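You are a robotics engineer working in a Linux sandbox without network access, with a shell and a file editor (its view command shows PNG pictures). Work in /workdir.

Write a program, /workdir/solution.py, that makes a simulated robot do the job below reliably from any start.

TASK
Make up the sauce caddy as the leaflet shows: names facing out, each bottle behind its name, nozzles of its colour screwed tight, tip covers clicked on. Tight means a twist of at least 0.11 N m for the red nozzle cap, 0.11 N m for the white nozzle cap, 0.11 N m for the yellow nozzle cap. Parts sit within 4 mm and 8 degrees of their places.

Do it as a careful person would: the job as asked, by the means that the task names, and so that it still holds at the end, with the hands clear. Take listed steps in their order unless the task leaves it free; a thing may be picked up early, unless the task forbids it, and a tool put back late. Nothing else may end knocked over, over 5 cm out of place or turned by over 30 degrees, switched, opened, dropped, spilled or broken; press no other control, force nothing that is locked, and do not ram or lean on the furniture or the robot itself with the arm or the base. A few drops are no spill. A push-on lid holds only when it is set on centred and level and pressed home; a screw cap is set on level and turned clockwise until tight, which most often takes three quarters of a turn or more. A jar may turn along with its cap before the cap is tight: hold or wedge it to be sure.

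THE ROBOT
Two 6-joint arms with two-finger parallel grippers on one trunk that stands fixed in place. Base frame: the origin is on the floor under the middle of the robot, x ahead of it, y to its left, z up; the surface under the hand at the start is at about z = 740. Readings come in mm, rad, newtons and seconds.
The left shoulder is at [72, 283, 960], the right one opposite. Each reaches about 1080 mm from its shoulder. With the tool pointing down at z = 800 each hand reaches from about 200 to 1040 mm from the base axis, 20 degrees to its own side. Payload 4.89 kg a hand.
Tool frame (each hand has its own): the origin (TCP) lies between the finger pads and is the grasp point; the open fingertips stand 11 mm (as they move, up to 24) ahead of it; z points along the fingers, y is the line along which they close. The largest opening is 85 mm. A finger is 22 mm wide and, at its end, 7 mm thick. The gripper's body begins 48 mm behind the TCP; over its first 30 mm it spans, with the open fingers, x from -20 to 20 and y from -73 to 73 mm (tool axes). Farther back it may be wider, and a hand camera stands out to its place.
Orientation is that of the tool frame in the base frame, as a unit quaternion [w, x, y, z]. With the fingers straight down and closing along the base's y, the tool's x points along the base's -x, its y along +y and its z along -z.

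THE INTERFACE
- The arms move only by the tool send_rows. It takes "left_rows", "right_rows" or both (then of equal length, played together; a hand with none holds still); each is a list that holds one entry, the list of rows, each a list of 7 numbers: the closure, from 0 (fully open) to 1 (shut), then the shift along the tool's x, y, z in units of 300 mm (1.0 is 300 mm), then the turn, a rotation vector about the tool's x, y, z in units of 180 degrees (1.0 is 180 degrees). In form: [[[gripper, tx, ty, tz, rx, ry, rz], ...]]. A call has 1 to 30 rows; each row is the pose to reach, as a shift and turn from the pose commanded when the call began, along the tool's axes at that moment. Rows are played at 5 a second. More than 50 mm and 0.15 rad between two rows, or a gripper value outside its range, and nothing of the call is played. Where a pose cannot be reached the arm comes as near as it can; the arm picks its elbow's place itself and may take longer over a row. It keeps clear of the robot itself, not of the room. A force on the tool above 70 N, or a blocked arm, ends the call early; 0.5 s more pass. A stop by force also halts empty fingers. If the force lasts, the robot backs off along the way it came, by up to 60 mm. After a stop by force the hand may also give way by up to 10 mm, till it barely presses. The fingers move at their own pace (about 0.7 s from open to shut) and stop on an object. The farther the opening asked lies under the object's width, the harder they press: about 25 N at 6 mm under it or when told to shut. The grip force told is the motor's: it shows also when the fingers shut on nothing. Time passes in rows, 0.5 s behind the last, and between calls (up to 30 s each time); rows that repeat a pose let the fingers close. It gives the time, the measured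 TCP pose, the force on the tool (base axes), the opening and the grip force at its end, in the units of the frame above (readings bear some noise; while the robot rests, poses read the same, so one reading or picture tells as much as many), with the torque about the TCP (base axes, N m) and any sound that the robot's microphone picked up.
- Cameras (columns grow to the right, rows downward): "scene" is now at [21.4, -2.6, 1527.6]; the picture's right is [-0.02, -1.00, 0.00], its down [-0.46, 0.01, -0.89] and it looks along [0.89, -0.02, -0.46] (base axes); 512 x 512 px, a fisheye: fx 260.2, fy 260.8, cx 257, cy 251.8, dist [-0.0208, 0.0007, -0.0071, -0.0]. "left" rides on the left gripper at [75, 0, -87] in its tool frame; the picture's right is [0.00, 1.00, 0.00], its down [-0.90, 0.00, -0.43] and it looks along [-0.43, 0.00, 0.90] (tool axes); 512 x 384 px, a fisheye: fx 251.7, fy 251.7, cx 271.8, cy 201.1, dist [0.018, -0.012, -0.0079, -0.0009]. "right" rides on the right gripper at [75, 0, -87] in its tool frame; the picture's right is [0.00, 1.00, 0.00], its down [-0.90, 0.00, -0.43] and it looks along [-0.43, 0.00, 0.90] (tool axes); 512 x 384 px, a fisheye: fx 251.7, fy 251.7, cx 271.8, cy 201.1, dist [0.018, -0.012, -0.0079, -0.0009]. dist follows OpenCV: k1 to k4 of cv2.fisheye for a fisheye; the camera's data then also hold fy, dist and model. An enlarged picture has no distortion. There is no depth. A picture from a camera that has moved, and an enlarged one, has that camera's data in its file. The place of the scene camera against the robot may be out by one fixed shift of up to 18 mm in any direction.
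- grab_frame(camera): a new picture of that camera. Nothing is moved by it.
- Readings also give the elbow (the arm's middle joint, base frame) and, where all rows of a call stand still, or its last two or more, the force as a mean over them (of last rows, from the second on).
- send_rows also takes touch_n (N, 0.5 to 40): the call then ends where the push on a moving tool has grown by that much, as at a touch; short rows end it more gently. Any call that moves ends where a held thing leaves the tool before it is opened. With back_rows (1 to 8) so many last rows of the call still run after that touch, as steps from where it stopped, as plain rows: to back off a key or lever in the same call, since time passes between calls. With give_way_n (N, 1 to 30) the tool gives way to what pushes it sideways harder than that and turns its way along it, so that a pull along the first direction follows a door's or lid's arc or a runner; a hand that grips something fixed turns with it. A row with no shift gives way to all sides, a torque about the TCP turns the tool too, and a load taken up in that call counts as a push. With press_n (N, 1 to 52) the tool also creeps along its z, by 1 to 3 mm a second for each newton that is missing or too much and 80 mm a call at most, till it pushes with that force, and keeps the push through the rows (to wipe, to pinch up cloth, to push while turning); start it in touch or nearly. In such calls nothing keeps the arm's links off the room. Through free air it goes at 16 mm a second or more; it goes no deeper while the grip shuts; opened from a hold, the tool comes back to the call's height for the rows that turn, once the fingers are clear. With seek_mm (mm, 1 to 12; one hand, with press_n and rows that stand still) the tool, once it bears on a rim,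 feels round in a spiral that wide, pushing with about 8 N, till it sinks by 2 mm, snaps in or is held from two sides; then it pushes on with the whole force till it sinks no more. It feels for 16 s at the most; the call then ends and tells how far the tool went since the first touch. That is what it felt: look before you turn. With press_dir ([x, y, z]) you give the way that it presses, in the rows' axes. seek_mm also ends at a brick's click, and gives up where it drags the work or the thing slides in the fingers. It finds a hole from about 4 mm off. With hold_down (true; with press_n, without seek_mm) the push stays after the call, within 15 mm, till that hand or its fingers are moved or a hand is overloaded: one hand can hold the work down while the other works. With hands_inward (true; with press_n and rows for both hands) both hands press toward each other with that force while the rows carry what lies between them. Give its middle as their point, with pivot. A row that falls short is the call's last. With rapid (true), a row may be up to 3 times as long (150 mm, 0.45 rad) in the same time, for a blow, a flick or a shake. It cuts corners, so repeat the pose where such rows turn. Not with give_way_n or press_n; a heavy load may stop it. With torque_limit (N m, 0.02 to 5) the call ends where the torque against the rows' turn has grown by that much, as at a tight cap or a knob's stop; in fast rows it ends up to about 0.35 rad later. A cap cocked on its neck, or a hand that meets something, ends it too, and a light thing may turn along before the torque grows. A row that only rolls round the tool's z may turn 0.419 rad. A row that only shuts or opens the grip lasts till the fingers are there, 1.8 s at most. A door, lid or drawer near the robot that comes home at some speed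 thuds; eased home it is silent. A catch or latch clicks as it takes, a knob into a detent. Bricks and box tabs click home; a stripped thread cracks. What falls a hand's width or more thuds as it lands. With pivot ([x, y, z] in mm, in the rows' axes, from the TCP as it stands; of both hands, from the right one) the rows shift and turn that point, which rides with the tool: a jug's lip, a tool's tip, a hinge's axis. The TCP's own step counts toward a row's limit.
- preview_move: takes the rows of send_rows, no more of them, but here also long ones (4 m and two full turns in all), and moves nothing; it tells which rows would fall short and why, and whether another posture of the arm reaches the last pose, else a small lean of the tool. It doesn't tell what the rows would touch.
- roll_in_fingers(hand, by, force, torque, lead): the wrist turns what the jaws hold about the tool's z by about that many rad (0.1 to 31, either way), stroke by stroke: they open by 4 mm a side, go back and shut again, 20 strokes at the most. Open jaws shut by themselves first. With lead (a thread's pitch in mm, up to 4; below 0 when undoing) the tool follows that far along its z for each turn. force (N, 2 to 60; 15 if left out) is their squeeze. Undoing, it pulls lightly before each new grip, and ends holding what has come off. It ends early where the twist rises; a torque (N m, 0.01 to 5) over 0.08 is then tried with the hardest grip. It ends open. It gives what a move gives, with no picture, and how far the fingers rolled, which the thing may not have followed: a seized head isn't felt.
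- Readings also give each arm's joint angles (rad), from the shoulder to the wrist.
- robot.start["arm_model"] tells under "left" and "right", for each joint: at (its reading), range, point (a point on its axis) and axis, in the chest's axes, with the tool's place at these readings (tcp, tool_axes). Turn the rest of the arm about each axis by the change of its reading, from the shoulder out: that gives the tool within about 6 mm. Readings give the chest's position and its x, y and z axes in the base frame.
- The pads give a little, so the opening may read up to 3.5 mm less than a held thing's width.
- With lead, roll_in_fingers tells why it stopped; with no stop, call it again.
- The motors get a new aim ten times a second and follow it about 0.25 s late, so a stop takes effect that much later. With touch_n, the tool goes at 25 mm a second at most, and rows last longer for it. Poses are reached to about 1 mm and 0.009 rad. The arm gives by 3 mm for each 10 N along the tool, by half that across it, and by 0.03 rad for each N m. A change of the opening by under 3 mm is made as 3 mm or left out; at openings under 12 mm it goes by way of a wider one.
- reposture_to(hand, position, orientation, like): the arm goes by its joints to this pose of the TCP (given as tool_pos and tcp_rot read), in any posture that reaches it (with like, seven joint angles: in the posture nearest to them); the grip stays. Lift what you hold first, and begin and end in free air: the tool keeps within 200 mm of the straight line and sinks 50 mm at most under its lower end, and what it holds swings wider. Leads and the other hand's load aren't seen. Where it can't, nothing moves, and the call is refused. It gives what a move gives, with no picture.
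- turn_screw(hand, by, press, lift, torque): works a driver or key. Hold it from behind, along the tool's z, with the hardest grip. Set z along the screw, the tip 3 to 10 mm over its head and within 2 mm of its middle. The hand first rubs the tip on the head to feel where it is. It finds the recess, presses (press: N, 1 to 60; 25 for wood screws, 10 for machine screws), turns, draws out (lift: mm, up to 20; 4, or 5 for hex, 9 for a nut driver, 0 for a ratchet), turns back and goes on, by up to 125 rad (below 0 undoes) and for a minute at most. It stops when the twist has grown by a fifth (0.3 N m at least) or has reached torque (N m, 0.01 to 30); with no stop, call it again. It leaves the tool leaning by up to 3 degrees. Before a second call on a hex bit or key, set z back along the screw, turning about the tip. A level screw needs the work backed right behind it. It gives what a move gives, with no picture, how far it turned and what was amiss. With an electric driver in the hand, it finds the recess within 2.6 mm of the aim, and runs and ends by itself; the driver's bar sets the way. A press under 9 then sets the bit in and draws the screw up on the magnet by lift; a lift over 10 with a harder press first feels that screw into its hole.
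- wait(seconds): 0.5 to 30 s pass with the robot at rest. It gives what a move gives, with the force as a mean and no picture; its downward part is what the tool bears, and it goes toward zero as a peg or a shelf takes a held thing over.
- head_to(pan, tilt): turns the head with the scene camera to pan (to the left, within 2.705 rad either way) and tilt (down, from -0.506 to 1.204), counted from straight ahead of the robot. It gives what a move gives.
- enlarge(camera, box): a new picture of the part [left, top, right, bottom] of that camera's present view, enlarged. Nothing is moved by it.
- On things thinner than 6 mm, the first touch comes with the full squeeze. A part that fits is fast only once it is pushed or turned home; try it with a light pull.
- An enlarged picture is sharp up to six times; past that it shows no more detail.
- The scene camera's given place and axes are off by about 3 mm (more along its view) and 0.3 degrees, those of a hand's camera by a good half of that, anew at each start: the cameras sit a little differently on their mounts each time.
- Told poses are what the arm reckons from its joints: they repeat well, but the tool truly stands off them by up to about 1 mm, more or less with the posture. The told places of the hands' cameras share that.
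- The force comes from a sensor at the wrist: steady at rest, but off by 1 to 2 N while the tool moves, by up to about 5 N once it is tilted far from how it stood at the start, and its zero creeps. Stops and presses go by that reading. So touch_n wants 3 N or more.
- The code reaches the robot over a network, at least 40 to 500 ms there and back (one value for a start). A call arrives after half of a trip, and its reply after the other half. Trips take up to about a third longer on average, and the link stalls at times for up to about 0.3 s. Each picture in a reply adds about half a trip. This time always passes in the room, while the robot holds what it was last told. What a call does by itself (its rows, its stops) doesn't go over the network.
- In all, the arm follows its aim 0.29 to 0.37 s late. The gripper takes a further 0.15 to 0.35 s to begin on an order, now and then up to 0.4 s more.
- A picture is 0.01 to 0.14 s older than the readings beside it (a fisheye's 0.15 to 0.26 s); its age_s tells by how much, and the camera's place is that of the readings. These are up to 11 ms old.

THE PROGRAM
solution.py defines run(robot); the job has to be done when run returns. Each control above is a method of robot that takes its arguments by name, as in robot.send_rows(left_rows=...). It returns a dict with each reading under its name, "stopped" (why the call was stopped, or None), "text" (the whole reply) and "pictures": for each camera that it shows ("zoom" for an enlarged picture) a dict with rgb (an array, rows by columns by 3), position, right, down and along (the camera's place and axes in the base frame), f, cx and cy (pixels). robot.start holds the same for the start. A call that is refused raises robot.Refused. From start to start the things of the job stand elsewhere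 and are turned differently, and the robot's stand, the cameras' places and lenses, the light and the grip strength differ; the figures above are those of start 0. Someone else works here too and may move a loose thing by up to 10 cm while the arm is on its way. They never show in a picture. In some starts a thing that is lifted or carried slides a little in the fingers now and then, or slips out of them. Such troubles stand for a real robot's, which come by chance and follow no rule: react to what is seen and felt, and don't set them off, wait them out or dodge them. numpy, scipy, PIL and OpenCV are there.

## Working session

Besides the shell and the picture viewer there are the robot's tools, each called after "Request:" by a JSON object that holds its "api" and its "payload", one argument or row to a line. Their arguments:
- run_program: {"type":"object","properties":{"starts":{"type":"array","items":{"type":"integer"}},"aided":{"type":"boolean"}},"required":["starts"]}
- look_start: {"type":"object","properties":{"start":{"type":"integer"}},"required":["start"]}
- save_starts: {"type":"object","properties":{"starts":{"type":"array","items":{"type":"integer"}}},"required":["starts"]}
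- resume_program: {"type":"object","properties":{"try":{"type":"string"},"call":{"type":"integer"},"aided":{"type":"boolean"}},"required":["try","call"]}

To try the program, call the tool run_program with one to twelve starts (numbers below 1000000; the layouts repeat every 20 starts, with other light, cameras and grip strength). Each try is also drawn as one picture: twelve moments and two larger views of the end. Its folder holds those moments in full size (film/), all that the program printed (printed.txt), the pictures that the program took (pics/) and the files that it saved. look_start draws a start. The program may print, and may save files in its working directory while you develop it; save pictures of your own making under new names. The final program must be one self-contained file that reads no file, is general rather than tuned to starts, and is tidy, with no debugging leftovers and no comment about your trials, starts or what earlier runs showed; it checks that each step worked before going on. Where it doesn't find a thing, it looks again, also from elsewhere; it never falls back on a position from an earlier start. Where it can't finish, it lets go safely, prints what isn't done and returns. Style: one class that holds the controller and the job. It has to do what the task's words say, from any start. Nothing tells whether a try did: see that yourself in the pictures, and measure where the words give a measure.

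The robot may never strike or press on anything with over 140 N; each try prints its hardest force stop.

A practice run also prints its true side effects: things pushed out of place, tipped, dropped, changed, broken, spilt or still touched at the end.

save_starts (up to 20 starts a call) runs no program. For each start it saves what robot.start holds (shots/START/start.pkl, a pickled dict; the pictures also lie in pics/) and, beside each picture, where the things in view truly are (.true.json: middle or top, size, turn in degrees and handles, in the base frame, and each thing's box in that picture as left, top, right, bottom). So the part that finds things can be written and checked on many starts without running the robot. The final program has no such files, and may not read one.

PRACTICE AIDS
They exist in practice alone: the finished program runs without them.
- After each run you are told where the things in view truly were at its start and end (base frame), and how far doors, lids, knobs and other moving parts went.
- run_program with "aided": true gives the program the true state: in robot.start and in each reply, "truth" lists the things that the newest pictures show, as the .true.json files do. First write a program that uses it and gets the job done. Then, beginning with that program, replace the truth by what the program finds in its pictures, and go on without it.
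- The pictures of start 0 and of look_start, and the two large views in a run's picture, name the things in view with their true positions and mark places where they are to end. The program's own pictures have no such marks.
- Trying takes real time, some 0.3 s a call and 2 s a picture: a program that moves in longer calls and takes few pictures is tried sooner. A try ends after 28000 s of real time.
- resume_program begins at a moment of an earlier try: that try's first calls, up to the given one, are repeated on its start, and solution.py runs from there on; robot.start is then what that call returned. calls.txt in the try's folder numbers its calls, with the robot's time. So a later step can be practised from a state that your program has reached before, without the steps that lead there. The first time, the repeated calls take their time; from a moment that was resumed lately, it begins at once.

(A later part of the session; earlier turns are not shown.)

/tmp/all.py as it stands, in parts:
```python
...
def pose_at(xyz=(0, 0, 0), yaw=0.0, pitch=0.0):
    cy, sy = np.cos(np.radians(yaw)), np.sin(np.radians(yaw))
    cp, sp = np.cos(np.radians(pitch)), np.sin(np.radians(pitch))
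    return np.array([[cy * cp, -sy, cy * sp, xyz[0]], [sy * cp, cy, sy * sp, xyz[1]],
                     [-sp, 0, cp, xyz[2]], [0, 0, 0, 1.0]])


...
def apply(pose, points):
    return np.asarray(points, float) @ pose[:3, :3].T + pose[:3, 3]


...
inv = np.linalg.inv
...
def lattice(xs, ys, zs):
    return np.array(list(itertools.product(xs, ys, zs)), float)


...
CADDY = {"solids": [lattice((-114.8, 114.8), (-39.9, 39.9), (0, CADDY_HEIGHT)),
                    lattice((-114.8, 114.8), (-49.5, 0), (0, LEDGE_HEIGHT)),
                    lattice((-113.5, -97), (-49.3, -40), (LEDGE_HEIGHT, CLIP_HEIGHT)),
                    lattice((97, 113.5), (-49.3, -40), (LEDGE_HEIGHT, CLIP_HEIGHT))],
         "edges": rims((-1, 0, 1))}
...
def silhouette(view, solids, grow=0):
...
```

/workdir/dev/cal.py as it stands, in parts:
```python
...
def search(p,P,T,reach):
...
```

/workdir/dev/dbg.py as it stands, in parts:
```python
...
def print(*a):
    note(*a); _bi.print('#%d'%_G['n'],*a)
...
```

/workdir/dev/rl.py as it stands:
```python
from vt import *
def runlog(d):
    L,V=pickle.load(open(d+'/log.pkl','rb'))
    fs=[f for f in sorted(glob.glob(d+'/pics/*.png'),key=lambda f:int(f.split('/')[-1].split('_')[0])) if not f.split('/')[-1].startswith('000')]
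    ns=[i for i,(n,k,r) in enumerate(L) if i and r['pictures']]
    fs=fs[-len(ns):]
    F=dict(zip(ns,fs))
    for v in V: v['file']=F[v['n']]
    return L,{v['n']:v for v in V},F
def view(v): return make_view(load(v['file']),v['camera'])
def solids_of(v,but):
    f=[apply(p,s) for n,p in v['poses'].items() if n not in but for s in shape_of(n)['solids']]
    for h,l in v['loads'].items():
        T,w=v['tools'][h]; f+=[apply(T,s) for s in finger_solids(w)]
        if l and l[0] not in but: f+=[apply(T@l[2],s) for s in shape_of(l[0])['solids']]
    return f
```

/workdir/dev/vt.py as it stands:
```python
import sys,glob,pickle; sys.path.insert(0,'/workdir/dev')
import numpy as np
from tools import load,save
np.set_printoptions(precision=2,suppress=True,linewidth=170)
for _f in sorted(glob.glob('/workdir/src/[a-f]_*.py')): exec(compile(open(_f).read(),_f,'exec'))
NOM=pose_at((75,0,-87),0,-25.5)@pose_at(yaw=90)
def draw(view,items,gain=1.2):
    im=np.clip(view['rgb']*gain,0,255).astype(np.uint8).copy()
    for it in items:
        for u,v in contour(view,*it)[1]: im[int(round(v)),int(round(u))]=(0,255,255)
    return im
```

View /workdir/v/m.png

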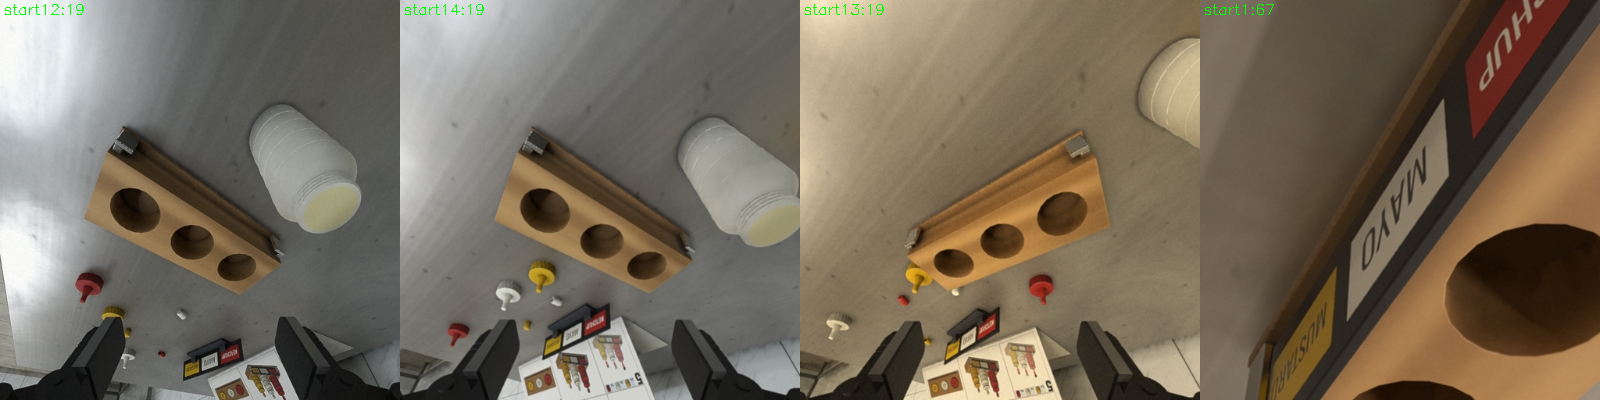

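```bash
cd /workdir; cat > /tmp/t.py <<'E'
import sys,re; sys.path.insert(0,'/workdir/dev')
from rl import *
def clips_seen(view,pose):
    if apply(inv(pose), view["camera"][:3, 3])[1] > -70: return None
    wall = silhouette(view, [apply(pose, lattice((-112, 112), (-40,), (3, 46)))])
    clips = silhouette(view, [apply(pose, solid) for solid in CADDY["solids"][2:]])
    warmth = view["tones"][..., 1:].sum(2)
    w=np.median(warmth[wall & ~clips]); c=warmth[wall&clips]
    return round(float(w),2),round(float(np.median(c)),2),round(float(np.mean(c<0.6*w)),2),len(c)
for d in sorted(glob.glob('/workdir/runs/01[78]*')):
    L,V,F=runlog(d); txt=open(d+'/notes.txt').read()
    n=int(re.search(r'#(\d+) inspect caddy',txt).group(1)); v=V[n]; w=view(v); t=v['truth']['caddy']
    P=pose_at(np.array(t['centre'])-(0,0,24),t['yaw'])@pose_at((0,5,0))
    print(d[-11:],'front',clips_seen(w,P),'back',clips_seen(w,P@pose_at(yaw=180)),apply(inv(P),w['camera'][:3,3]).round())
E
python /tmp/t.py
```

```text
017_start10 front (0.38, 0.25, 0.47, 740) back None [ -56. -152.  256.]
017_start11 front (0.36, 0.15, 0.61, 778) back None [ -43. -157.  253.]
/017_start3 front (0.39, 0.26, 0.47, 781) back None [ -39. -150.  254.]
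/017_start4 front (0.32, 0.23, 0.44, 764) back None [ -57. -142.  254.]
/017_start5 front (0.39, 0.32, 0.35, 716) back None [  59. -142.  255.]
/017_start7 front (0.34, 0.26, 0.39, 771) back None [ -48. -152.  257.]
/017_start8 front None back (0.34, 0.33, 0.06, 790) [-48. 139. 253.]
/017_start9 front (0.35, 0.23, 0.46, 762) back None [  39. -155.  253.]
/018_start0 front None back (0.22, 0.22, 0.15, 678) [ 92. 129. 254.]
/018_start1 front None back (0.33, 0.33, 0.07, 737) [ 60. 154. 257.]
018_start12 front (0.28, 0.05, 0.75, 694) back None [  87. -140.  256.]
018_start13 front (0.43, 0.34, 0.39, 749) back None [ -79. -141.  254.]
018_start14 front (0.29, 0.11, 0.64, 689) back None [  93. -134.  256.]
018_start15 front (0.36, 0.26, 0.45, 773) back None [ -60. -156.  254.]
018_start16 front None back (0.31, 0.3, 0.03, 762) [-60. 143. 255.]
018_start17 front (0.3, 0.13, 0.56, 710) back None [ -79. -156.  256.]
018_start18 front (0.31, 0.2, 0.46, 775) back None [ -49. -149.  257.]
018_start19 front None back (0.32, 0.29, 0.13, 767) [-56. 139. 255.]
/018_start6 front (0.34, 0.23, 0.45, 730) back None [ -69. -144.  256.]
/018_start7 front (0.34, 0.26, 0.37, 758) back None [ -45. -152.  256.]
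```

```bash
cd /workdir; ls; cat mkd.sh; wc -l src/*.py
```

```text
__pycache__
dev
mk.sh
mkd.sh
mont.py
pics
runs
shots
solution.py
src
start0
summ.py
v
#!/bin/bash
# debug build: mkd.sh [extra python lines]
cat src/[a-g]_*.py dev/dbg.py > solution.py; echo "$1" >> solution.py; python -m py_compile solution.py
  110 src/a_geom.py
   96 src/b_shapes.py
  170 src/c_vision.py
  132 src/d_find.py
  172 src/e_reach.py
  731 src/f_job.py
  263 src/g_steps.py
 1674 total
```

```bash
cd /workdir; cat src/a_geom.py src/b_shapes.py src/c_vision.py
```

```text
"""Make up the sauce caddy: name strip, bottles, nozzle caps, tip covers, in the leaflet's order.

Lengths are in mm and angles in degrees unless a name says otherwise. A pose is a 4 x 4 matrix.
"""
import itertools
from collections import namedtuple

import cv2
import numpy as np
from scipy.sparse import csr_matrix
from scipy.sparse.csgraph import dijkstra
from scipy.spatial import ConvexHull
from scipy.spatial.distance import cdist
from scipy.spatial.transform import Rotation

HANDS = ("right", "left")
COLOURS = ("red", "white", "yellow")
TABLE = 740.0
UP = np.array([0.0, 0.0, 1.0])


# ------------------------------------------------------------------ poses

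def pose_at(xyz=(0, 0, 0), yaw=0.0, pitch=0.0):
    cy, sy = np.cos(np.radians(yaw)), np.sin(np.radians(yaw))
    cp, sp = np.cos(np.radians(pitch)), np.sin(np.radians(pitch))
    return np.array([[cy * cp, -sy, cy * sp, xyz[0]], [sy * cp, cy, sy * sp, xyz[1]],
                     [-sp, 0, cp, xyz[2]], [0, 0, 0, 1.0]])


def tool_at(xyz, yaw=0.0, tilt=0.0):
    """Fingers down and closing level. Tilt swings the fingertips toward the heading yaw; the camera is behind."""
    return pose_at(xyz, yaw, 180.0 - tilt)


def heading_of(vector):
    return np.degrees(np.arctan2(vector[1], vector[0]))


def yaw_of(pose):
    return heading_of(np.cross(pose[:3, 1], UP))


def tilt_of(tool):
    ahead = pose_at(yaw=yaw_of(tool))[:3, 0]
    return np.degrees(np.arctan2(tool[:3, 2] @ ahead, -tool[2, 2]))


def lean_of(pose):
    return np.degrees(np.arccos(np.clip(pose[2, 2], -1, 1)))


def wrap(angle):
    return (angle + 180.0) % 360.0 - 180.0


def apply(pose, points):
    return np.asarray(points, float) @ pose[:3, :3].T + pose[:3, 3]


def shifted(pose, by):
    return pose_at(by) @ pose


def nudge(step):
    """Pose of a shift and a rotation vector (rad)."""
    pose = pose_at(step[:3])
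    pose[:3, :3] = Rotation.from_rotvec(step[3:]).as_matrix()
    return pose


def swung(pose, axis, onto):
    """The pose turned about its origin the shortest way that brings one of its axes onto a direction."""
    turned = pose.copy()
    turned[:3, :3] = Rotation.align_vectors([onto], [pose[:3, axis]])[0].as_matrix() @ pose[:3, :3]
    return turned


def step_of(pose):
    return np.r_[pose[:3, 3], Rotation.from_matrix(pose[:3, :3]).as_rotvec()]


inv = np.linalg.inv
norm = np.linalg.norm


# ------------------------------------------------------------------ shapes of the parts
# A shape has convex "solids" (point clouds) and further "edges" (rows of point and tangent).

def ring(radius, z, count=36, x=0.0):
    angle = np.arange(count) * 2 * np.pi / count
    return np.c_[x + radius * np.cos(angle), radius * np.sin(angle), np.full(count, float(z))]


def lathe(*profile):
    return np.vstack([ring(radius, z) for z, radius in profile])


def lattice(xs, ys, zs):
    return np.array(list(itertools.product(xs, ys, zs)), float)


def line(start, end, count):
    start, end = np.array(start, float), np.array(end, float)
    return np.c_[np.linspace(start, end, count), np.tile((end - start) / norm(end - start), (count, 1))]


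def circle(radius, z, count=36, x=0.0):
    return np.c_[ring(radius, z, count, x), np.cross(UP, ring(1.0, 0, count))]


CADDY_HEIGHT, LEDGE_HEIGHT, CLIP_HEIGHT = 49.0, 10.0, 40.0
HOLE_PITCH, HOLE_RADIUS, HOLE_FLOOR = 72.0, 25.65, 9.0
STRIP_HEIGHT, STRIP_ON_REST, LABEL_PITCH = 55.0, 8.0, 67.3
BOTTLE_HEIGHT, CAP_HEIGHT, COVER_HEIGHT, COVER_RADIUS = 142.0, 47.0, 19.0, 7.1


def rims(holes):
    return np.vstack([circle(HOLE_RADIUS, CADDY_HEIGHT, x=HOLE_PITCH * k) for k in holes])


# The caddy, the strip, its rest and the leaflet: x runs left to right as seen from the front, y to the back.
CADDY = {"solids": [lattice((-114.8, 114.8), (-39.9, 39.9), (0, CADDY_HEIGHT)),
                    lattice((-114.8, 114.8), (-49.5, 0), (0, LEDGE_HEIGHT)),
                    lattice((-113.5, -97), (-49.3, -40), (LEDGE_HEIGHT, CLIP_HEIGHT)),
                    lattice((97, 113.5), (-49.3, -40), (LEDGE_HEIGHT, CLIP_HEIGHT))],
         "edges": rims((-1, 0, 1))}
STRIP = {"solids": [lattice((-104, 104), (-2, 2), (0, STRIP_HEIGHT))],
         "edges": np.vstack([line((x, -1.3, STRIP_HEIGHT), (x, 1.3, STRIP_HEIGHT), 8) for x in (-104, 104)])}
REST = {"solids": [lattice((-65, 65), (-25, 25), (0, 8)), lattice((-65, 65), (-12, 12), (8, 26))]}
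LEAFLET = {"solids": [np.vstack([lattice((-210, 210), (0, 193), (0,)), lattice((-210, 210), (96,), (265,))])]}
LEAFLET_FOOT = {"solids": [], "edges": np.vstack([
    line((190, 0, 0), (-190, 0, 0), 24), line((-210, 3, 8), (-210, 25, 69), 12), line((210, 25, 69), (210, 3, 8), 12)])}
LABELS = {"solids": [lattice((x - 28.3, x + 28.3), (-2,), (11.5, 45.3)) for x in (-LABEL_PITCH, 0, LABEL_PITCH)]}
BOTTLE = {"solids": [lathe((0, 22), (3, 25), (116, 25), (128, 16.9)), lathe((128, 16.9), (141, 16.9), (BOTTLE_HEIGHT, 16))]}
CAP = {"solids": [lathe((0, 20.8), (16.2, 20.8), (17, 20)), lathe((17, 8), (35, 4)),
                  lathe((35, 4), (45.5, 4), (CAP_HEIGHT, 2.6))]}
COVER = {"solids": [lathe((0, 6.5), (0.5, COVER_RADIUS), (16, COVER_RADIUS), (COVER_HEIGHT, 4.8))]}
SHAPES = {"caddy": CADDY, "strip": STRIP, "rest": REST, "leaflet": LEAFLET, "bottle": BOTTLE, "cap": CAP, "cover": COVER}
OPEN_PADS = {"solids": [], "edges": np.vstack([
    part for s in (-1, 1) for part in (
        line((-11, s * 42.6, -22), (-11, s * 42.6, 4), 24), line((-6, s * 42.6, 11.1), (6, s * 42.6, 11.1), 14),
        line((11, s * 49.1, -1), (11, s * 49.1, 5), 8), line((9.4, s * 44, 9.5), (9.4, s * 48, 9.5), 8))])}


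def kind_of(name):
    return name.split()[-1]


def shape_of(name):
    return SHAPES[kind_of(name)]


def middle_of(shape):
    corners = np.vstack(shape["solids"] or [shape["edges"][:, :3]])
    return (corners.min(0) + corners.max(0)) / 2


def centre_of(name, pose):
    return apply(pose, middle_of(shape_of(name)))


def bottom_of(name, pose):
    return apply(pose, np.vstack(shape_of(name)["solids"]))[:, 2].min()


def grounded(name, pose, height=0.0):
    return shifted(pose, (height - bottom_of(name, pose)) * UP)


def fallen(name, yaws, rolls=(90,)):
    """The poses at the origin in which a part may lie on its side, or the strip on a face."""
    if name == "strip":
        leans = [nudge(np.radians((0, 0, 0, roll, 0, 0))) for roll in rolls]
    else:
        leans = [pose_at(pitch=pitch) for pitch in ((90, 120) if kind_of(name) == "cap" else (90,))]
    return [grounded(name, pose_at(yaw=yaw) @ lean) for lean in leans for yaw in yaws]


def settled(name, pose):
    """A measured pose set right: nothing sinks into the worktop, and a strip that is nearly flat on it is so."""
    if name == "strip" and centre_of(name, pose)[2] < TABLE + 7 and abs(pose[2, 2]) < 0.12 and abs(pose[2, 0]) < 0.025:
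        level = swung(pose, 1, pose[2, 1] * UP)
        return grounded(name, shifted(level, centre_of(name, pose) - centre_of(name, level)), TABLE)
    return shifted(pose, max(0, TABLE - bottom_of(name, pose)) * UP)


def is_flat(name, pose):
    return name == "strip" and lean_of(pose) > 45


def tip_ahead(opening):
    """How far the fingertips stand ahead of the TCP: they swing forward as they close."""
    return 11.1 + 57.2 * (np.cos(np.arcsin((opening / 2 - 5.1) / 57.2)) - np.cos(np.arcsin(37.5 / 57.2))) * 0.945


def finger_solids(opening):
    inner, tip = opening / 2, tip_ahead(opening)
    solids = [lattice((-20, 20), (-38, 38), (-48, -70))]
    for s in (-1, 1):
        solids.append(lattice((-11, 11), (s * inner, s * (inner + 7)), (tip, tip - 38)))
        solids.append(np.vstack([lattice((-8, 8), (s * (inner + 7), s * (inner + 13)), (tip - 17,)),
                                 lattice((-19, 19), (s * (inner + 1), s * (inner + 27)), (tip - 45,)),
                                 lattice((-19, 19), (s * 10, s * 70), (-68,))]))
    return solids


# ------------------------------------------------------------------ pictures
# A view is a picture without distortion: "camera" (pose: right, down, along), f, centre and rgb.

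def make_view(picture, camera):
    rgb = cv2.GaussianBlur(picture["rgb"].astype(np.float32), (0, 0), 0.9)
    total = rgb.sum(2) + 30.0
    tones = np.dstack([0.3 * np.log(total), (rgb[..., 0] - rgb[..., 1]) / total * 1.5,
                       (rgb[..., 1] - rgb[..., 2]) / total * 1.5])
    return {"camera": camera, "f": picture["f"], "centre": np.array([picture["cx"], picture["cy"]]),
            "rgb": rgb, "tones": tones.astype(np.float32)}


def camera_of(picture):
    camera = pose_at(picture["position"])
    camera[:3, :3] = Rotation.from_matrix(np.c_[picture["right"], picture["down"], picture["along"]]).as_matrix()
    return camera


def project(view, points):
    local = (np.asarray(points, float) - view["camera"][:3, 3]) @ view["camera"][:3, :3]
    return view["centre"] + view["f"] * local[..., :2] / np.maximum(local[..., 2:], 1.0)


def sample(image, pixels):
    pixels = np.asarray(pixels, np.float32)
    return cv2.remap(image, pixels[..., 0], pixels[..., 1], cv2.INTER_LINEAR)


def hull(pixels):
    """Indices of the corners of the convex outline, and the outward normal of each side."""
    corners = cv2.convexHull(pixels.astype(np.float32), returnPoints=False)[:, 0]
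    sides = np.roll(pixels[corners], -1, 0) - pixels[corners]
    return corners, np.c_[sides[:, 1], -sides[:, 0]] / (norm(sides, axis=1, keepdims=True) + 1e-9)


def outside_by(pixels, cloud):
    corners, normals = hull(cloud)
    return (pixels @ normals.T - (cloud[corners] * normals).sum(1)).max(1)


def contour(view, shape, pose, blockers=()):
    """Points of the shape's visible edges (in its own frame), their pixels and normals, and the visible share."""
    clouds = [project(view, apply(pose, solid)) for solid in shape["solids"]]
    spacing = max(2.5, np.ptp(np.vstack(clouds), axis=0).sum() / 80) if clouds else 0
    points, normals = [], []
    for solid, cloud in zip(shape["solids"], clouds):
        corners, outward = hull(cloud)
        loop = np.r_[corners, corners[0]]
        run = np.r_[0, np.cumsum(norm(np.diff(cloud[loop], axis=0), axis=1))]
        at = np.arange(spacing / 2, run[-1], spacing)
        found = np.c_[tuple(np.interp(at, run, solid[loop, k]) for k in range(3))]
        pixels = project(view, apply(pose, found))
        free = np.ones(len(at), bool)
        for other in clouds:
            if other is not cloud:
                free &= outside_by(pixels, other) > 1.0
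        points.append(found[free])
        normals.append(outward[np.searchsorted(run, at) - 1][free])
    if "edges" in shape:
        start, tangent = shape["edges"][:, :3], shape["edges"][:, 3:]
        along = project(view, apply(pose, start + 0.2 * tangent)) - project(view, apply(pose, start))
        points.append(start)
        normals.append(np.c_[along[:, 1], -along[:, 0]] / (norm(along, axis=1, keepdims=True) + 1e-9))
    points, normals = np.vstack(points), np.vstack(normals)
    world, eye = apply(pose, points), view["camera"][:3, 3]
    pixels = project(view, world)
    seen = ((pixels > 4) & (pixels < np.array(view["rgb"].shape[1::-1]) - 5)).all(1)
    for blocker in blockers:
        if ((blocker - eye) @ view["camera"][:3, 2]).min() > 5:
            behind = norm(world - eye, axis=1) > norm(blocker - eye, axis=1).min()
            seen &= ~behind | (outside_by(pixels, project(view, blocker)) > 3)
    return points[seen], pixels[seen], normals[seen], seen.sum() / max(1, len(seen))


def edge_offsets(view, pixels, normals, reach):
    """How far along each normal the clearest edge lies, and whether there is one."""
    steps = np.arange(-reach - 1.5, reach + 1.6, 0.5)
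    profile = sample(view["tones"], pixels[:, None] + normals[:, None] * steps[:, None])
    slope, steps = norm(profile[:, 4:] - profile[:, :-4], axis=2), steps[2:-2]
    before, middle, after = slope[:, :-2], slope[:, 1:-1], slope[:, 2:]
    peaks = middle * (middle >= before) * (middle >= after) * (1 - 0.5 * (steps[1:-1] / reach) ** 2)
    pick = np.arange(len(pixels)), peaks.argmax(1)
    bend = np.minimum(before[pick] - 2 * middle[pick] + after[pick], -1e-9)
    return steps[1:-1][pick[1]] + 0.25 * (before[pick] - after[pick]) / bend, peaks[pick] > 0.014


def best_shift(view, pixels, normals, reach):
    """Shift in the picture, within reach, that lays the contour best on edges, and the share of it that then does."""
    if "slopes" not in view:
        small = cv2.pyrDown(view["tones"])
        across, down = (cv2.Sobel(small, cv2.CV_32F, *order) / 4 for order in ((1, 0), (0, 1)))
        slopes = [norm(across * np.cos(a) + down * np.sin(a), axis=2) for a in np.arange(8) * np.pi / 8]
        view["slopes"] = [cv2.dilate((s * s / (s * s + 0.04 ** 2)).astype(np.float32), np.ones((3, 3))) + 0.3 * np.minimum(s, 0.3)
                          for s in slopes]
    half = int(reach / 2) + 1
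    padded = [np.pad(s, half + 1) for s in view["slopes"]]
    bins = np.round(np.arctan2(normals[:, 1], normals[:, 0]) * 8 / np.pi).astype(int) % 8
    score = sum(padded[b][v + 1:v + 2 * half + 2, u + 1:u + 2 * half + 2]
                for b, (u, v) in zip(bins, np.round(pixels / 2).astype(int))) / len(pixels)
    row, column = np.unravel_index(score.argmax(), score.shape)
    return 2.0 * np.array([column - half, row - half]), score.max()


def pixel_rates(view, pose, points, freedoms):
    """Pixel motion of the points for a unit of each freedom (rows of shift and turn in the shape's frame)."""
    here = project(view, apply(pose, points))
    return np.stack([(project(view, apply(pose @ nudge(f * 1e-3), points)) - here) * 1e3 for f in freedoms], -1)


def align(view, shape, pose, freedoms, search, blockers=()):
    """Slide the shape by up to search mm to where its contour matches; the first two freedoms do the sliding."""
    score = 0.0
    for reach in (search, search / 3):
        points, pixels, normals, _ = contour(view, shape, pose, blockers)
        if len(points) < 12:
            return pose, 0.0
        scale = view["f"] / norm(apply(pose, points.mean(0)) - view["camera"][:3, 3])
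        shift, score = best_shift(view, pixels, normals, min(200, reach * scale))
        rates = pixel_rates(view, pose, points, freedoms[:2]).mean(0)
        pose = pose @ nudge(np.linalg.lstsq(rates, shift, rcond=0.05)[0] @ freedoms[:2])
    return pose, score


def refine(views, shape, pose, freedoms, blockers=(), reaches=(9, 6, 4, 3, 2.5, 2.5)):
    """Fit the pose to the edges in the views. Each freedom is scaled to how far it is expected to go.

    Reaches count in pixels, or in quarters of a millimetre where those are larger.
    Returns the pose and the share of the visible contour that lies on an edge.
    """
    moved, match = np.zeros(len(freedoms)), 0.0
    for reach in reaches:
        rates, offsets, clear = [], [], []
        for view in views:
            points, pixels, normals, _ = contour(view, shape, pose, blockers)
            if len(points) >= 12:
                unit = max(1.0, 0.25 * view["f"] / norm(apply(pose, points.mean(0)) - view["camera"][:3, 3]))
                offset, found = edge_offsets(view, pixels, normals, reach * unit)
                rates.append(np.einsum("nk,nkf->nf", normals, pixel_rates(view, pose, points, freedoms)) / unit)
                offsets.append(offset / unit)
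                clear.append(found)
        if not rates:
            return pose, 0.0
        rates, offsets, clear = np.vstack(rates), np.concatenate(offsets), np.concatenate(clear)
        step = np.zeros(len(freedoms))
        for width in np.linspace(reach, max(0.7, reach / 4), 5):
            weighted = rates.T * clear / (1 + ((offsets - rates @ step) / width) ** 2) ** 2
            step = np.linalg.solve(weighted @ rates + np.eye(len(step)), weighted @ offsets - moved)
        pose, moved = pose @ nudge(step @ freedoms), moved + step
        match = np.mean(clear & (np.abs(offsets - rates @ step) < 1.5))
    return pose, match


def freedoms_of(pose, shifts=(), turns=(), about=None):
    """Freedoms of a shape at pose from shifts (mm) and turns (degrees, about a point) given in the base frame."""
    back = pose[:3, :3].T
    pivot = np.zeros(3) if about is None else apply(inv(pose), about)
    turns = [back @ np.radians(turn) for turn in turns]
    return np.array([np.r_[back @ shift, 0, 0, 0] for shift in shifts] + [np.r_[np.cross(pivot, t), t] for t in turns])


def calibrate(picture, mount):
    """The hand camera's true pose in the tool frame, from the outline of the open finger pads."""
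    view = make_view(picture, mount)
    turns = np.degrees(0.003) * mount[:3, :3].T
    freedoms = freedoms_of(np.eye(4), 2.5 * mount[:3, :3].T, turns, mount[:3, 3])
    starts = [align(view, OPEN_PADS, pose_at(depth * mount[:3, 2]), freedoms, 9) for depth in (-6, -3, 0, 3, 6)]
    pose, match = max((refine([view], OPEN_PADS, start, freedoms) for start, _ in starts), key=lambda fit: fit[1])
    return inv(pose) @ mount, match
```

```bash
cd /workdir; cat src/d_find.py src/e_reach.py
```

```text
# ------------------------------------------------------------------ finding things by their colour

def join_views(views):
    """One wide view from neighbouring views of one camera."""
    camera = pose_at(views[0]["camera"][:3, 3])
    camera[:3, :3] = Rotation.from_matrix([view["camera"][:3, :3] for view in views]).mean().as_matrix()
    wide = {"camera": camera, "f": views[0]["f"], "centre": np.array([600.0, 290.0])}
    rays = cast(wide, np.dstack(np.meshgrid(np.arange(1200.0), np.arange(580.0))))
    for key in ("rgb", "tones"):
        wide[key] = np.zeros((580, 1200, 3), np.float32)
    for view in views:
        pixels = project(view, camera[:3, 3] + 1000 * rays)
        inside = ((pixels > 0) & (pixels < np.array(view["rgb"].shape[1::-1]) - 1)).all(2)
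        for key in ("rgb", "tones"):
            wide[key][inside] = sample(view[key], pixels)[inside]
    return wide


def cast(view, pixels):
    local = (np.asarray(pixels, float) - view["centre"]) / view["f"]
    return local @ view["camera"][:3, :2].T + view["camera"][:3, 2]


def land(view, pixels, height):
    """Where the rays through the pixels reach a height."""
    rays, eye = cast(view, pixels), view["camera"][:3, 3]
    return eye + rays * (height - eye[2]) / np.minimum(rays[..., 2:], -1e-3)


def on_worktop(points):
    ahead, aside = points[..., 0], np.abs(points[..., 1])
    return (ahead > 330) & (ahead < 1200) & (aside < np.minimum(680, ahead + 120))


def silhouette(view, solids, grow=0):
    mask = np.zeros(view["rgb"].shape[:2], np.uint8)
    for solid in solids:
        if ((solid - view["camera"][:3, 3]) @ view["camera"][:3, 2]).min() > 5:
            pixels = project(view, solid)
            corners = np.round(pixels[hull(pixels)[0]]).astype(np.int32)
            cv2.fillConvexPoly(mask, corners, 1)
            if grow:
                cv2.polylines(mask, [corners], True, 1, 2 * grow)
    return mask > 0


def tints(view):
    """A mask for each colour, judged against the grey of the worktop."""
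    if "tints" not in view:
        rgb = view["rgb"]
        rows, columns = np.mgrid[:rgb.shape[0]:4, :rgb.shape[1]:4]
        spots, few = land(view, np.dstack([columns, rows]), TABLE), rgb[::4, ::4]
        grey = on_worktop(spots) & (few.min(2) > 0.6 * few.max(2)) & (few.mean(2) > 40)
        grey &= (spots[..., 0] > 550) & (spots[..., 0] < 1050) | (view["camera"][0, 3] > 200)
        rgb = (rgb + 1) / (np.median(few[grey], 0) if grey.any() else 100.0)
        hues = {"red": (0.36, 0.33), "yellow": (0.82, 0.25), "wood": (0.78, 0.56), "grey": (1.0, 0.95)}
        nearest = np.argmin([norm(rgb[..., 1:] / rgb[..., :1] - hue, axis=2) for hue in hues.values()], 0)
        masks, light = {name: nearest == k for k, name in enumerate(hues)}, rgb.mean(2)
        masks["white"] = masks["grey"] * np.clip((light - 1.15) / 0.2, 0, 1)
        masks["dark"] = np.clip((0.85 - rgb.max(2)) / 0.25, 0, 1)
        masks["grey"] = masks["grey"] * (1 - masks["white"] - masks["dark"])
        around = cv2.medianBlur(np.uint8(view["rgb"].max(2)), 201)
        masks["darker"] = np.clip((0.78 - view["rgb"].max(2) / (around + 1.0)) / 0.2, 0, 1)
        view["tints"] = masks
    return view["tints"]


def placed(view, pixel, shape, stance, caddy=None):
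    """The pose that has the shape's middle at the pixel: on the caddy if that is given and there, else on the worktop.

    The stance is that pose at the origin.
    """
    middle = apply(stance, middle_of(shape))
    raised = land(view, pixel, TABLE + CADDY_HEIGHT + middle[2])
    if caddy is not None and (np.abs(apply(inv(caddy), raised)[:2]) < (115, 40)).all():
        return shifted(stance, raised - middle)
    return shifted(stance, land(view, pixel, TABLE + middle[2]) - middle)


def spot(view, shape, stances, inside, outside, region, slack, caddy):
    """The pose, and its score, where evidence lies best just inside and outside the contour.

    Region tells where to try the stances, and slack how far off the contour may be.
    """
    reach, middle = int(view["f"] / 16), middle_of(shape)
    pad = 2 * reach
    inner, outer = np.pad(inside, pad), np.pad(outside, pad)

    def attempt(stance, pixel):
        pose = placed(view, pixel, shape, stance, caddy)
        _, pixels, normals, seen = contour(view, shape, pose)
        if seen < 0.4:
            return 0.0, stance, pixel
        margin = 0.6 + slack * view["f"] / norm(apply(pose, middle) - view["camera"][:3, 3])
        depths = np.resize([margin, 2.5 * margin], (len(pixels), 1))
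        score = sum(image[v - reach:v + reach + 1, u - reach:u + reach + 1]
                    for image, side in ((inner, -depths), (outer, margin))
                    for u, v in np.round(pixels + np.clip(side, -reach, reach) * normals + pad).astype(int))
        row, column = np.unravel_index(cv2.GaussianBlur(score, (0, 0), 1).argmax(), score.shape)
        return score[row, column] / len(pixels), stance, pixel + (column - reach, row - reach)

    pixels = np.argwhere(inside > 0.4)[:, ::-1]
    pixels = pixels[region(land(view, pixels, TABLE + apply(stances[0], middle)[2]))]
    cells, counts = np.unique(pixels // int(1.5 * reach), axis=0, return_counts=True)
    tried = [attempt(stance, pixel) for cell in cells[counts > 8]
             for pixel in [pixels[(pixels // int(1.5 * reach) == cell).all(1)].mean(0)] for stance in stances]
    tried = [attempt(stance, pixel) for _, stance, pixel in sorted(tried, key=lambda each: -each[0])[:8]]
    found = [(placed(view, pixel, shape, stance, caddy), score) for score, stance, pixel in tried]
    return max((each for each in found if region(apply(each[0], middle))), key=lambda each: each[1], default=(None, 0.0))


def detect(view, name, hidden=(), region=on_worktop, dropped=False, caddy=None):
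    """Pose and score of the named thing in the view. Pixels of the hidden solids are no evidence."""
    colour, _, kind = name.rpartition(" ")
    masks, free = tints(view), ~silhouette(view, hidden, 3)
    own = sum(masks[tint] for tint in {"caddy": ["wood"], "leaflet": ["white"], "strip": COLOURS}.get(kind, [colour]))
    inside, outside, slack = own - 0.5 * masks["grey"], -1.5 * own, 1.6
    shape, stances = {"solids": SHAPES[kind]["solids"]}, [np.eye(4)]
    if kind == "leaflet":
        shape, stances = LEAFLET_FOOT, [pose_at(yaw=yaw) for yaw in range(-126, -53, 4)]
    elif kind == "caddy":
        stances = [pose_at(yaw=yaw) for yaw in range(0, 360, 4)]
    elif kind == "strip" and dropped:
        stances = fallen(name, range(0, 180, 5), (90, 60, 120, 30, 150, 0))
        inside, outside, slack = masks["darker"], -masks["darker"], 2.4
    elif kind == "strip":
        shape, stances = LABELS, [pose_at((0, 0, STRIP_ON_REST), yaw) for yaw in range(-150, -29, 5)]
        inside, outside = 0.5 * (own - masks["dark"] - masks["grey"]), 1.2 * masks["dark"] - 0.6
    elif kind == "cover" or dropped:
        stances += fallen(name, {"cap": range(0, 360, 10), "bottle": range(0, 360, 6), "cover": range(0, 180, 20)}[kind])
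    return spot(view, shape, stances, np.float32(inside * free), np.float32(outside * free), region, slack, caddy)

# ------------------------------------------------------------------ reach and clearance
# Hands and loads are sets of balls (rows of x, y, z, radius). A stance is x, y, z, yaw, tilt of a tool.

FAR = 40.0


def shoulder_of(hand):
    return np.array([60.0, 420.0 if hand == "left" else -420.0, 960.0])


def posture(hand, tools):
    """For each tool pose: the strain of the arm (infinite out of reach) and the balls of wrist and forearm."""
    shoulder, along, closing = shoulder_of(hand), tools[:, :3, 2], tools[:, :3, 1]
    side = np.sign(shoulder[1])
    wrist = tools[:, :3, 3] - 242 * along
    away = wrist - shoulder
    swing = np.arctan2(away[:, 1], away[:, 0]) + side * np.arcsin(134 / np.maximum(norm(away[:, :2], axis=1), 135))
    outward = np.c_[np.cos(swing), np.sin(swing), 0 * swing]
    lateral = np.cross(UP, outward)
    link = np.cross(along, lateral)
    link /= norm(link, axis=1, keepdims=True) + 1e-9
    roll = np.degrees(np.arctan2((closing * link).sum(1), (closing * np.cross(link, along)).sum(1)))
    fold = np.degrees(np.arcsin(np.clip(side * (along * lateral).sum(1), -1, 1)))
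    knuckle = wrist - 100 * link
    fore = knuckle + 134 * side * lateral
    span = norm(fore - shoulder, axis=1)
    used = np.abs(np.c_[roll / 167, (span - 525) / 280, (fold + 7) / 62])
    strain = np.where(used.max(1) < 1, 0.3 * used[:, 0] + (used ** 8).sum(1), np.inf)
    rise = np.arcsin((fore - shoulder)[:, 2] / span) + np.arccos(np.clip((span ** 2 + 26800) / (850 * span), -1, 1))
    elbow = shoulder + 425 * (outward * np.cos(rise)[:, None] + UP * np.sin(rise)[:, None])
    centres = np.stack([wrist, knuckle] + [fore + share * (elbow - fore) for share in (0, 0.2, 0.4, 0.6)], 1)
    return strain, np.dstack([centres, np.broadcast_to([60, 80, 72, 60, 60, 60], centres.shape[:2])])


def hand_balls(opening):
    inner, tip, wide = opening / 2, tip_ahead(opening), 42 + opening / 8
    balls = [(0, 0, -95, 42), (0, 0, -130, 42), (0, 0, -165, 44), (0, 0, -200, 48), (75, 0, -103, 31), (-42, 0, -98, 29),
             (-42, 0, -125, 29), (0, 0, -66, 22)]
    for s in (-1, 1):
        balls += [(x, s * (inner + 3.5), tip - z, 3.5) for x in (-7.5, 7.5) for z in (3.5, 11)]
        balls += [(x, s * (inner + 7), tip - z, 7) for x in (-4.5, 4.5) for z in (20, 30)]
        balls += [(x, s * (inner + 14), tip - 45, 13) for x in (-6, 6)]
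        balls += [(0, s * (inner / 2 + wide / 2), tip - 64, 20), (0, s * wide, -70, 21)]
    return np.array(balls)


def load_balls(shape, pose):
    corners = np.vstack(shape["solids"])
    points = lattice(*[np.linspace(low, high, int((high - low) / 28) + 2) for low, high in zip(corners.min(0), corners.max(0))])
    return np.c_[apply(pose, points), np.zeros(len(points))]


def carried(tools, balls):
    centres = balls[:, :3] @ tools[:, :3, :3].transpose(0, 2, 1) + tools[:, None, :3, 3]
    return np.dstack([centres, np.broadcast_to(balls[:, 3], centres.shape[:2])])


def least_gap(balls, low, high, distance):
    """For each set of balls the gap, up to FAR, to something in the box from low to high."""
    flat = balls.reshape(-1, 4)
    near = np.flatnonzero(flat[:, 2] - flat[:, 3] < high[2] + FAR)
    for k in (0, 1):
        near = near[np.abs(flat[near, k] - (low[k] + high[k]) / 2) - flat[near, 3] < (high[k] - low[k]) / 2 + FAR]
    gaps = np.full(len(balls), FAR)
    np.minimum.at(gaps, near // balls.shape[1], distance(flat[near, :3]) - flat[near, 3])
    return gaps


def gap_to(balls, shape, pose):
    if "planes" not in shape:
        shape["planes"] = [np.unique(ConvexHull(solid).equations.round(3), axis=0) for solid in shape["solids"]]

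    def distance(points):
        local, distances = apply(inv(pose), points), []
        for solid, planes in zip(shape["solids"], shape["planes"]):
            boxed = norm(np.maximum(0, np.maximum(solid.min(0) - local, local - solid.max(0))), axis=1)
            flat = (local @ planes[:, :3].T + planes[:, 3]).max(1)
            distances.append(np.where(flat > 0, np.maximum(flat, boxed), flat))
        return np.min(distances, 0)

    corners = apply(pose, np.vstack(shape["solids"]))
    return least_gap(balls, corners.min(0), corners.max(0), distance)


def gap_between(balls, others):
    centres, radii = others[:, :3], others[:, 3:]
    return least_gap(balls, (centres - radii).min(0), (centres + radii).max(0),
                     lambda points: (cdist(centres, points) - radii).min(0))


def stance_of(hand, tool):
    """The tool's stance, with the yaw unwrapped the way that the wrist can roll."""
    away = tool[:2, 3] - 242 * tool[:2, 2] - shoulder_of(hand)[:2]
    facing = heading_of(away) + np.degrees(np.sign(shoulder_of(hand)[1]) * 134 / norm(away))
    return np.r_[tool[:3, 3], facing + wrap(yaw_of(tool) - facing), tilt_of(tool)]


def tools_of(stances):
    stances = np.reshape(stances, (-1, 5))
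    tools = np.tile(np.eye(4), (len(stances), 1, 1))
    tools[:, :3, :3] = Rotation.from_euler("ZY", stances[:, 3:] * (1, -1) + (0, 180), degrees=True).as_matrix()
    tools[:, :3, 3] = stances[:, :3]
    return tools


def eased(rows):
    """Shares of a move of that many full rows, starting and ending gently."""
    speeds = np.minimum(np.minimum(*[np.arange(1, int(rows) + 4)[::way] for way in (1, -1)]) / 3, 1)
    return np.cumsum(speeds) / speeds.sum() if rows > 0.4 else np.ones(1)


def effort_of(changes, pace):
    """How many rows the changes of stance take."""
    return np.maximum(norm(changes[..., :3], axis=-1) / pace, norm(changes[..., 3:], axis=-1) / 7)


def paced(way, pace):
    """The tool poses along a way through stances, call by call."""
    run = np.r_[0, np.cumsum(effort_of(np.diff(way, axis=0), pace))]
    calls = int(run[-1] / 20) + 1
    for call in range(calls):
        at = (call + eased(run[-1] / calls)) * run[-1] / calls
        yield tools_of(np.transpose([np.interp(at, run, column) for column in np.transpose(way)]))


def stances_round(start, end, turning):
    """A grid of stances round the straight way: along it, aside and in height; and where its ends are in the grid.

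    Turning gives the yaw and tilt as shares of the way, each with its values.
    """
    shares, angles = turning
    level = (end - start)[:2] if norm((end - start)[:2]) > 1 else np.array([1.0, 0.0])
    count = int(max(norm(level) / 30, norm(np.diff(angles, axis=0), axis=1).sum() / 9)) + 2
    beyond = np.array([30, 60, 90]) / norm(level)
    along = np.r_[-beyond[::-1], np.linspace(0, 1, count), 1 + beyond]
    heights = np.unique(np.r_[start[2], end[2], TABLE + np.array([55, 80, 105, 130, 160, 190, 220, 255, 295, 345, 400])])
    grid = np.zeros((len(along), 15, len(heights), 5))
    grid[..., :2] = start[:2] + along[:, None, None, None] * level
    grid[..., :2] += np.arange(-7, 8)[:, None, None] * 30 * np.array([-level[1], level[0]]) / norm(level)
    grid[..., 2] = heights
    grid[..., 3:] = np.transpose([np.interp(along, shares, column) for column in np.transpose(angles)])[:, None, None]
    return grid, (3, 7, np.searchsorted(heights, start[2])), (count + 2, 7, np.searchsorted(heights, end[2]))


def turnings(start, end):
    """Ways to get from one yaw and tilt to the other: evenly, by way of fingers down, late, early."""
    first, last = start[3:], end[3:]
    yield (0, 1), (first, last)
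    yield (0, 0.3, 0.7, 1), (first, first * (1, 0), last * (1, 0), last)
    yield (0, 0.6, 1), (first, first, last)
    yield (0, 0.4, 1), (first, last, last)


def cheapest_way(grid, tolls, first, last):
    """The stances from the first place in the grid to the last for the least toll, corners rounded; or None."""
    index, stances = np.arange(tolls.size).reshape(tolls.shape), grid.reshape(-1, 5)
    padded = np.pad(np.where(np.isfinite(tolls), index, -1), 1, constant_values=-1)
    blocks = np.lib.stride_tricks.sliding_window_view(padded, (3, 3, 3)).reshape(-1, 27)[:, 13:]
    here, there = np.repeat(blocks[:, 0], 13), blocks[:, 1:].ravel()
    here, there = here[(here >= 0) & (there >= 0)], there[(here >= 0) & (there >= 0)]
    weights = (tolls.ravel()[here] + tolls.ravel()[there]) * (effort_of(stances[here] - stances[there], 25) + 1e-3)
    graph = csr_matrix((weights, (here, there)), (tolls.size, tolls.size))
    before = dijkstra(graph, directed=False, indices=index[last], return_predecessors=True)[1]
    path = [index[first]]
    while before[path[-1]] >= 0:
        path.append(before[path[-1]])
    if path[-1] != index[last]:
        return None
    way = stances[path]
    way[1:-1] = (way[:-2] + 2 * way[1:-1] + way[2:]) / 4
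    return way
```

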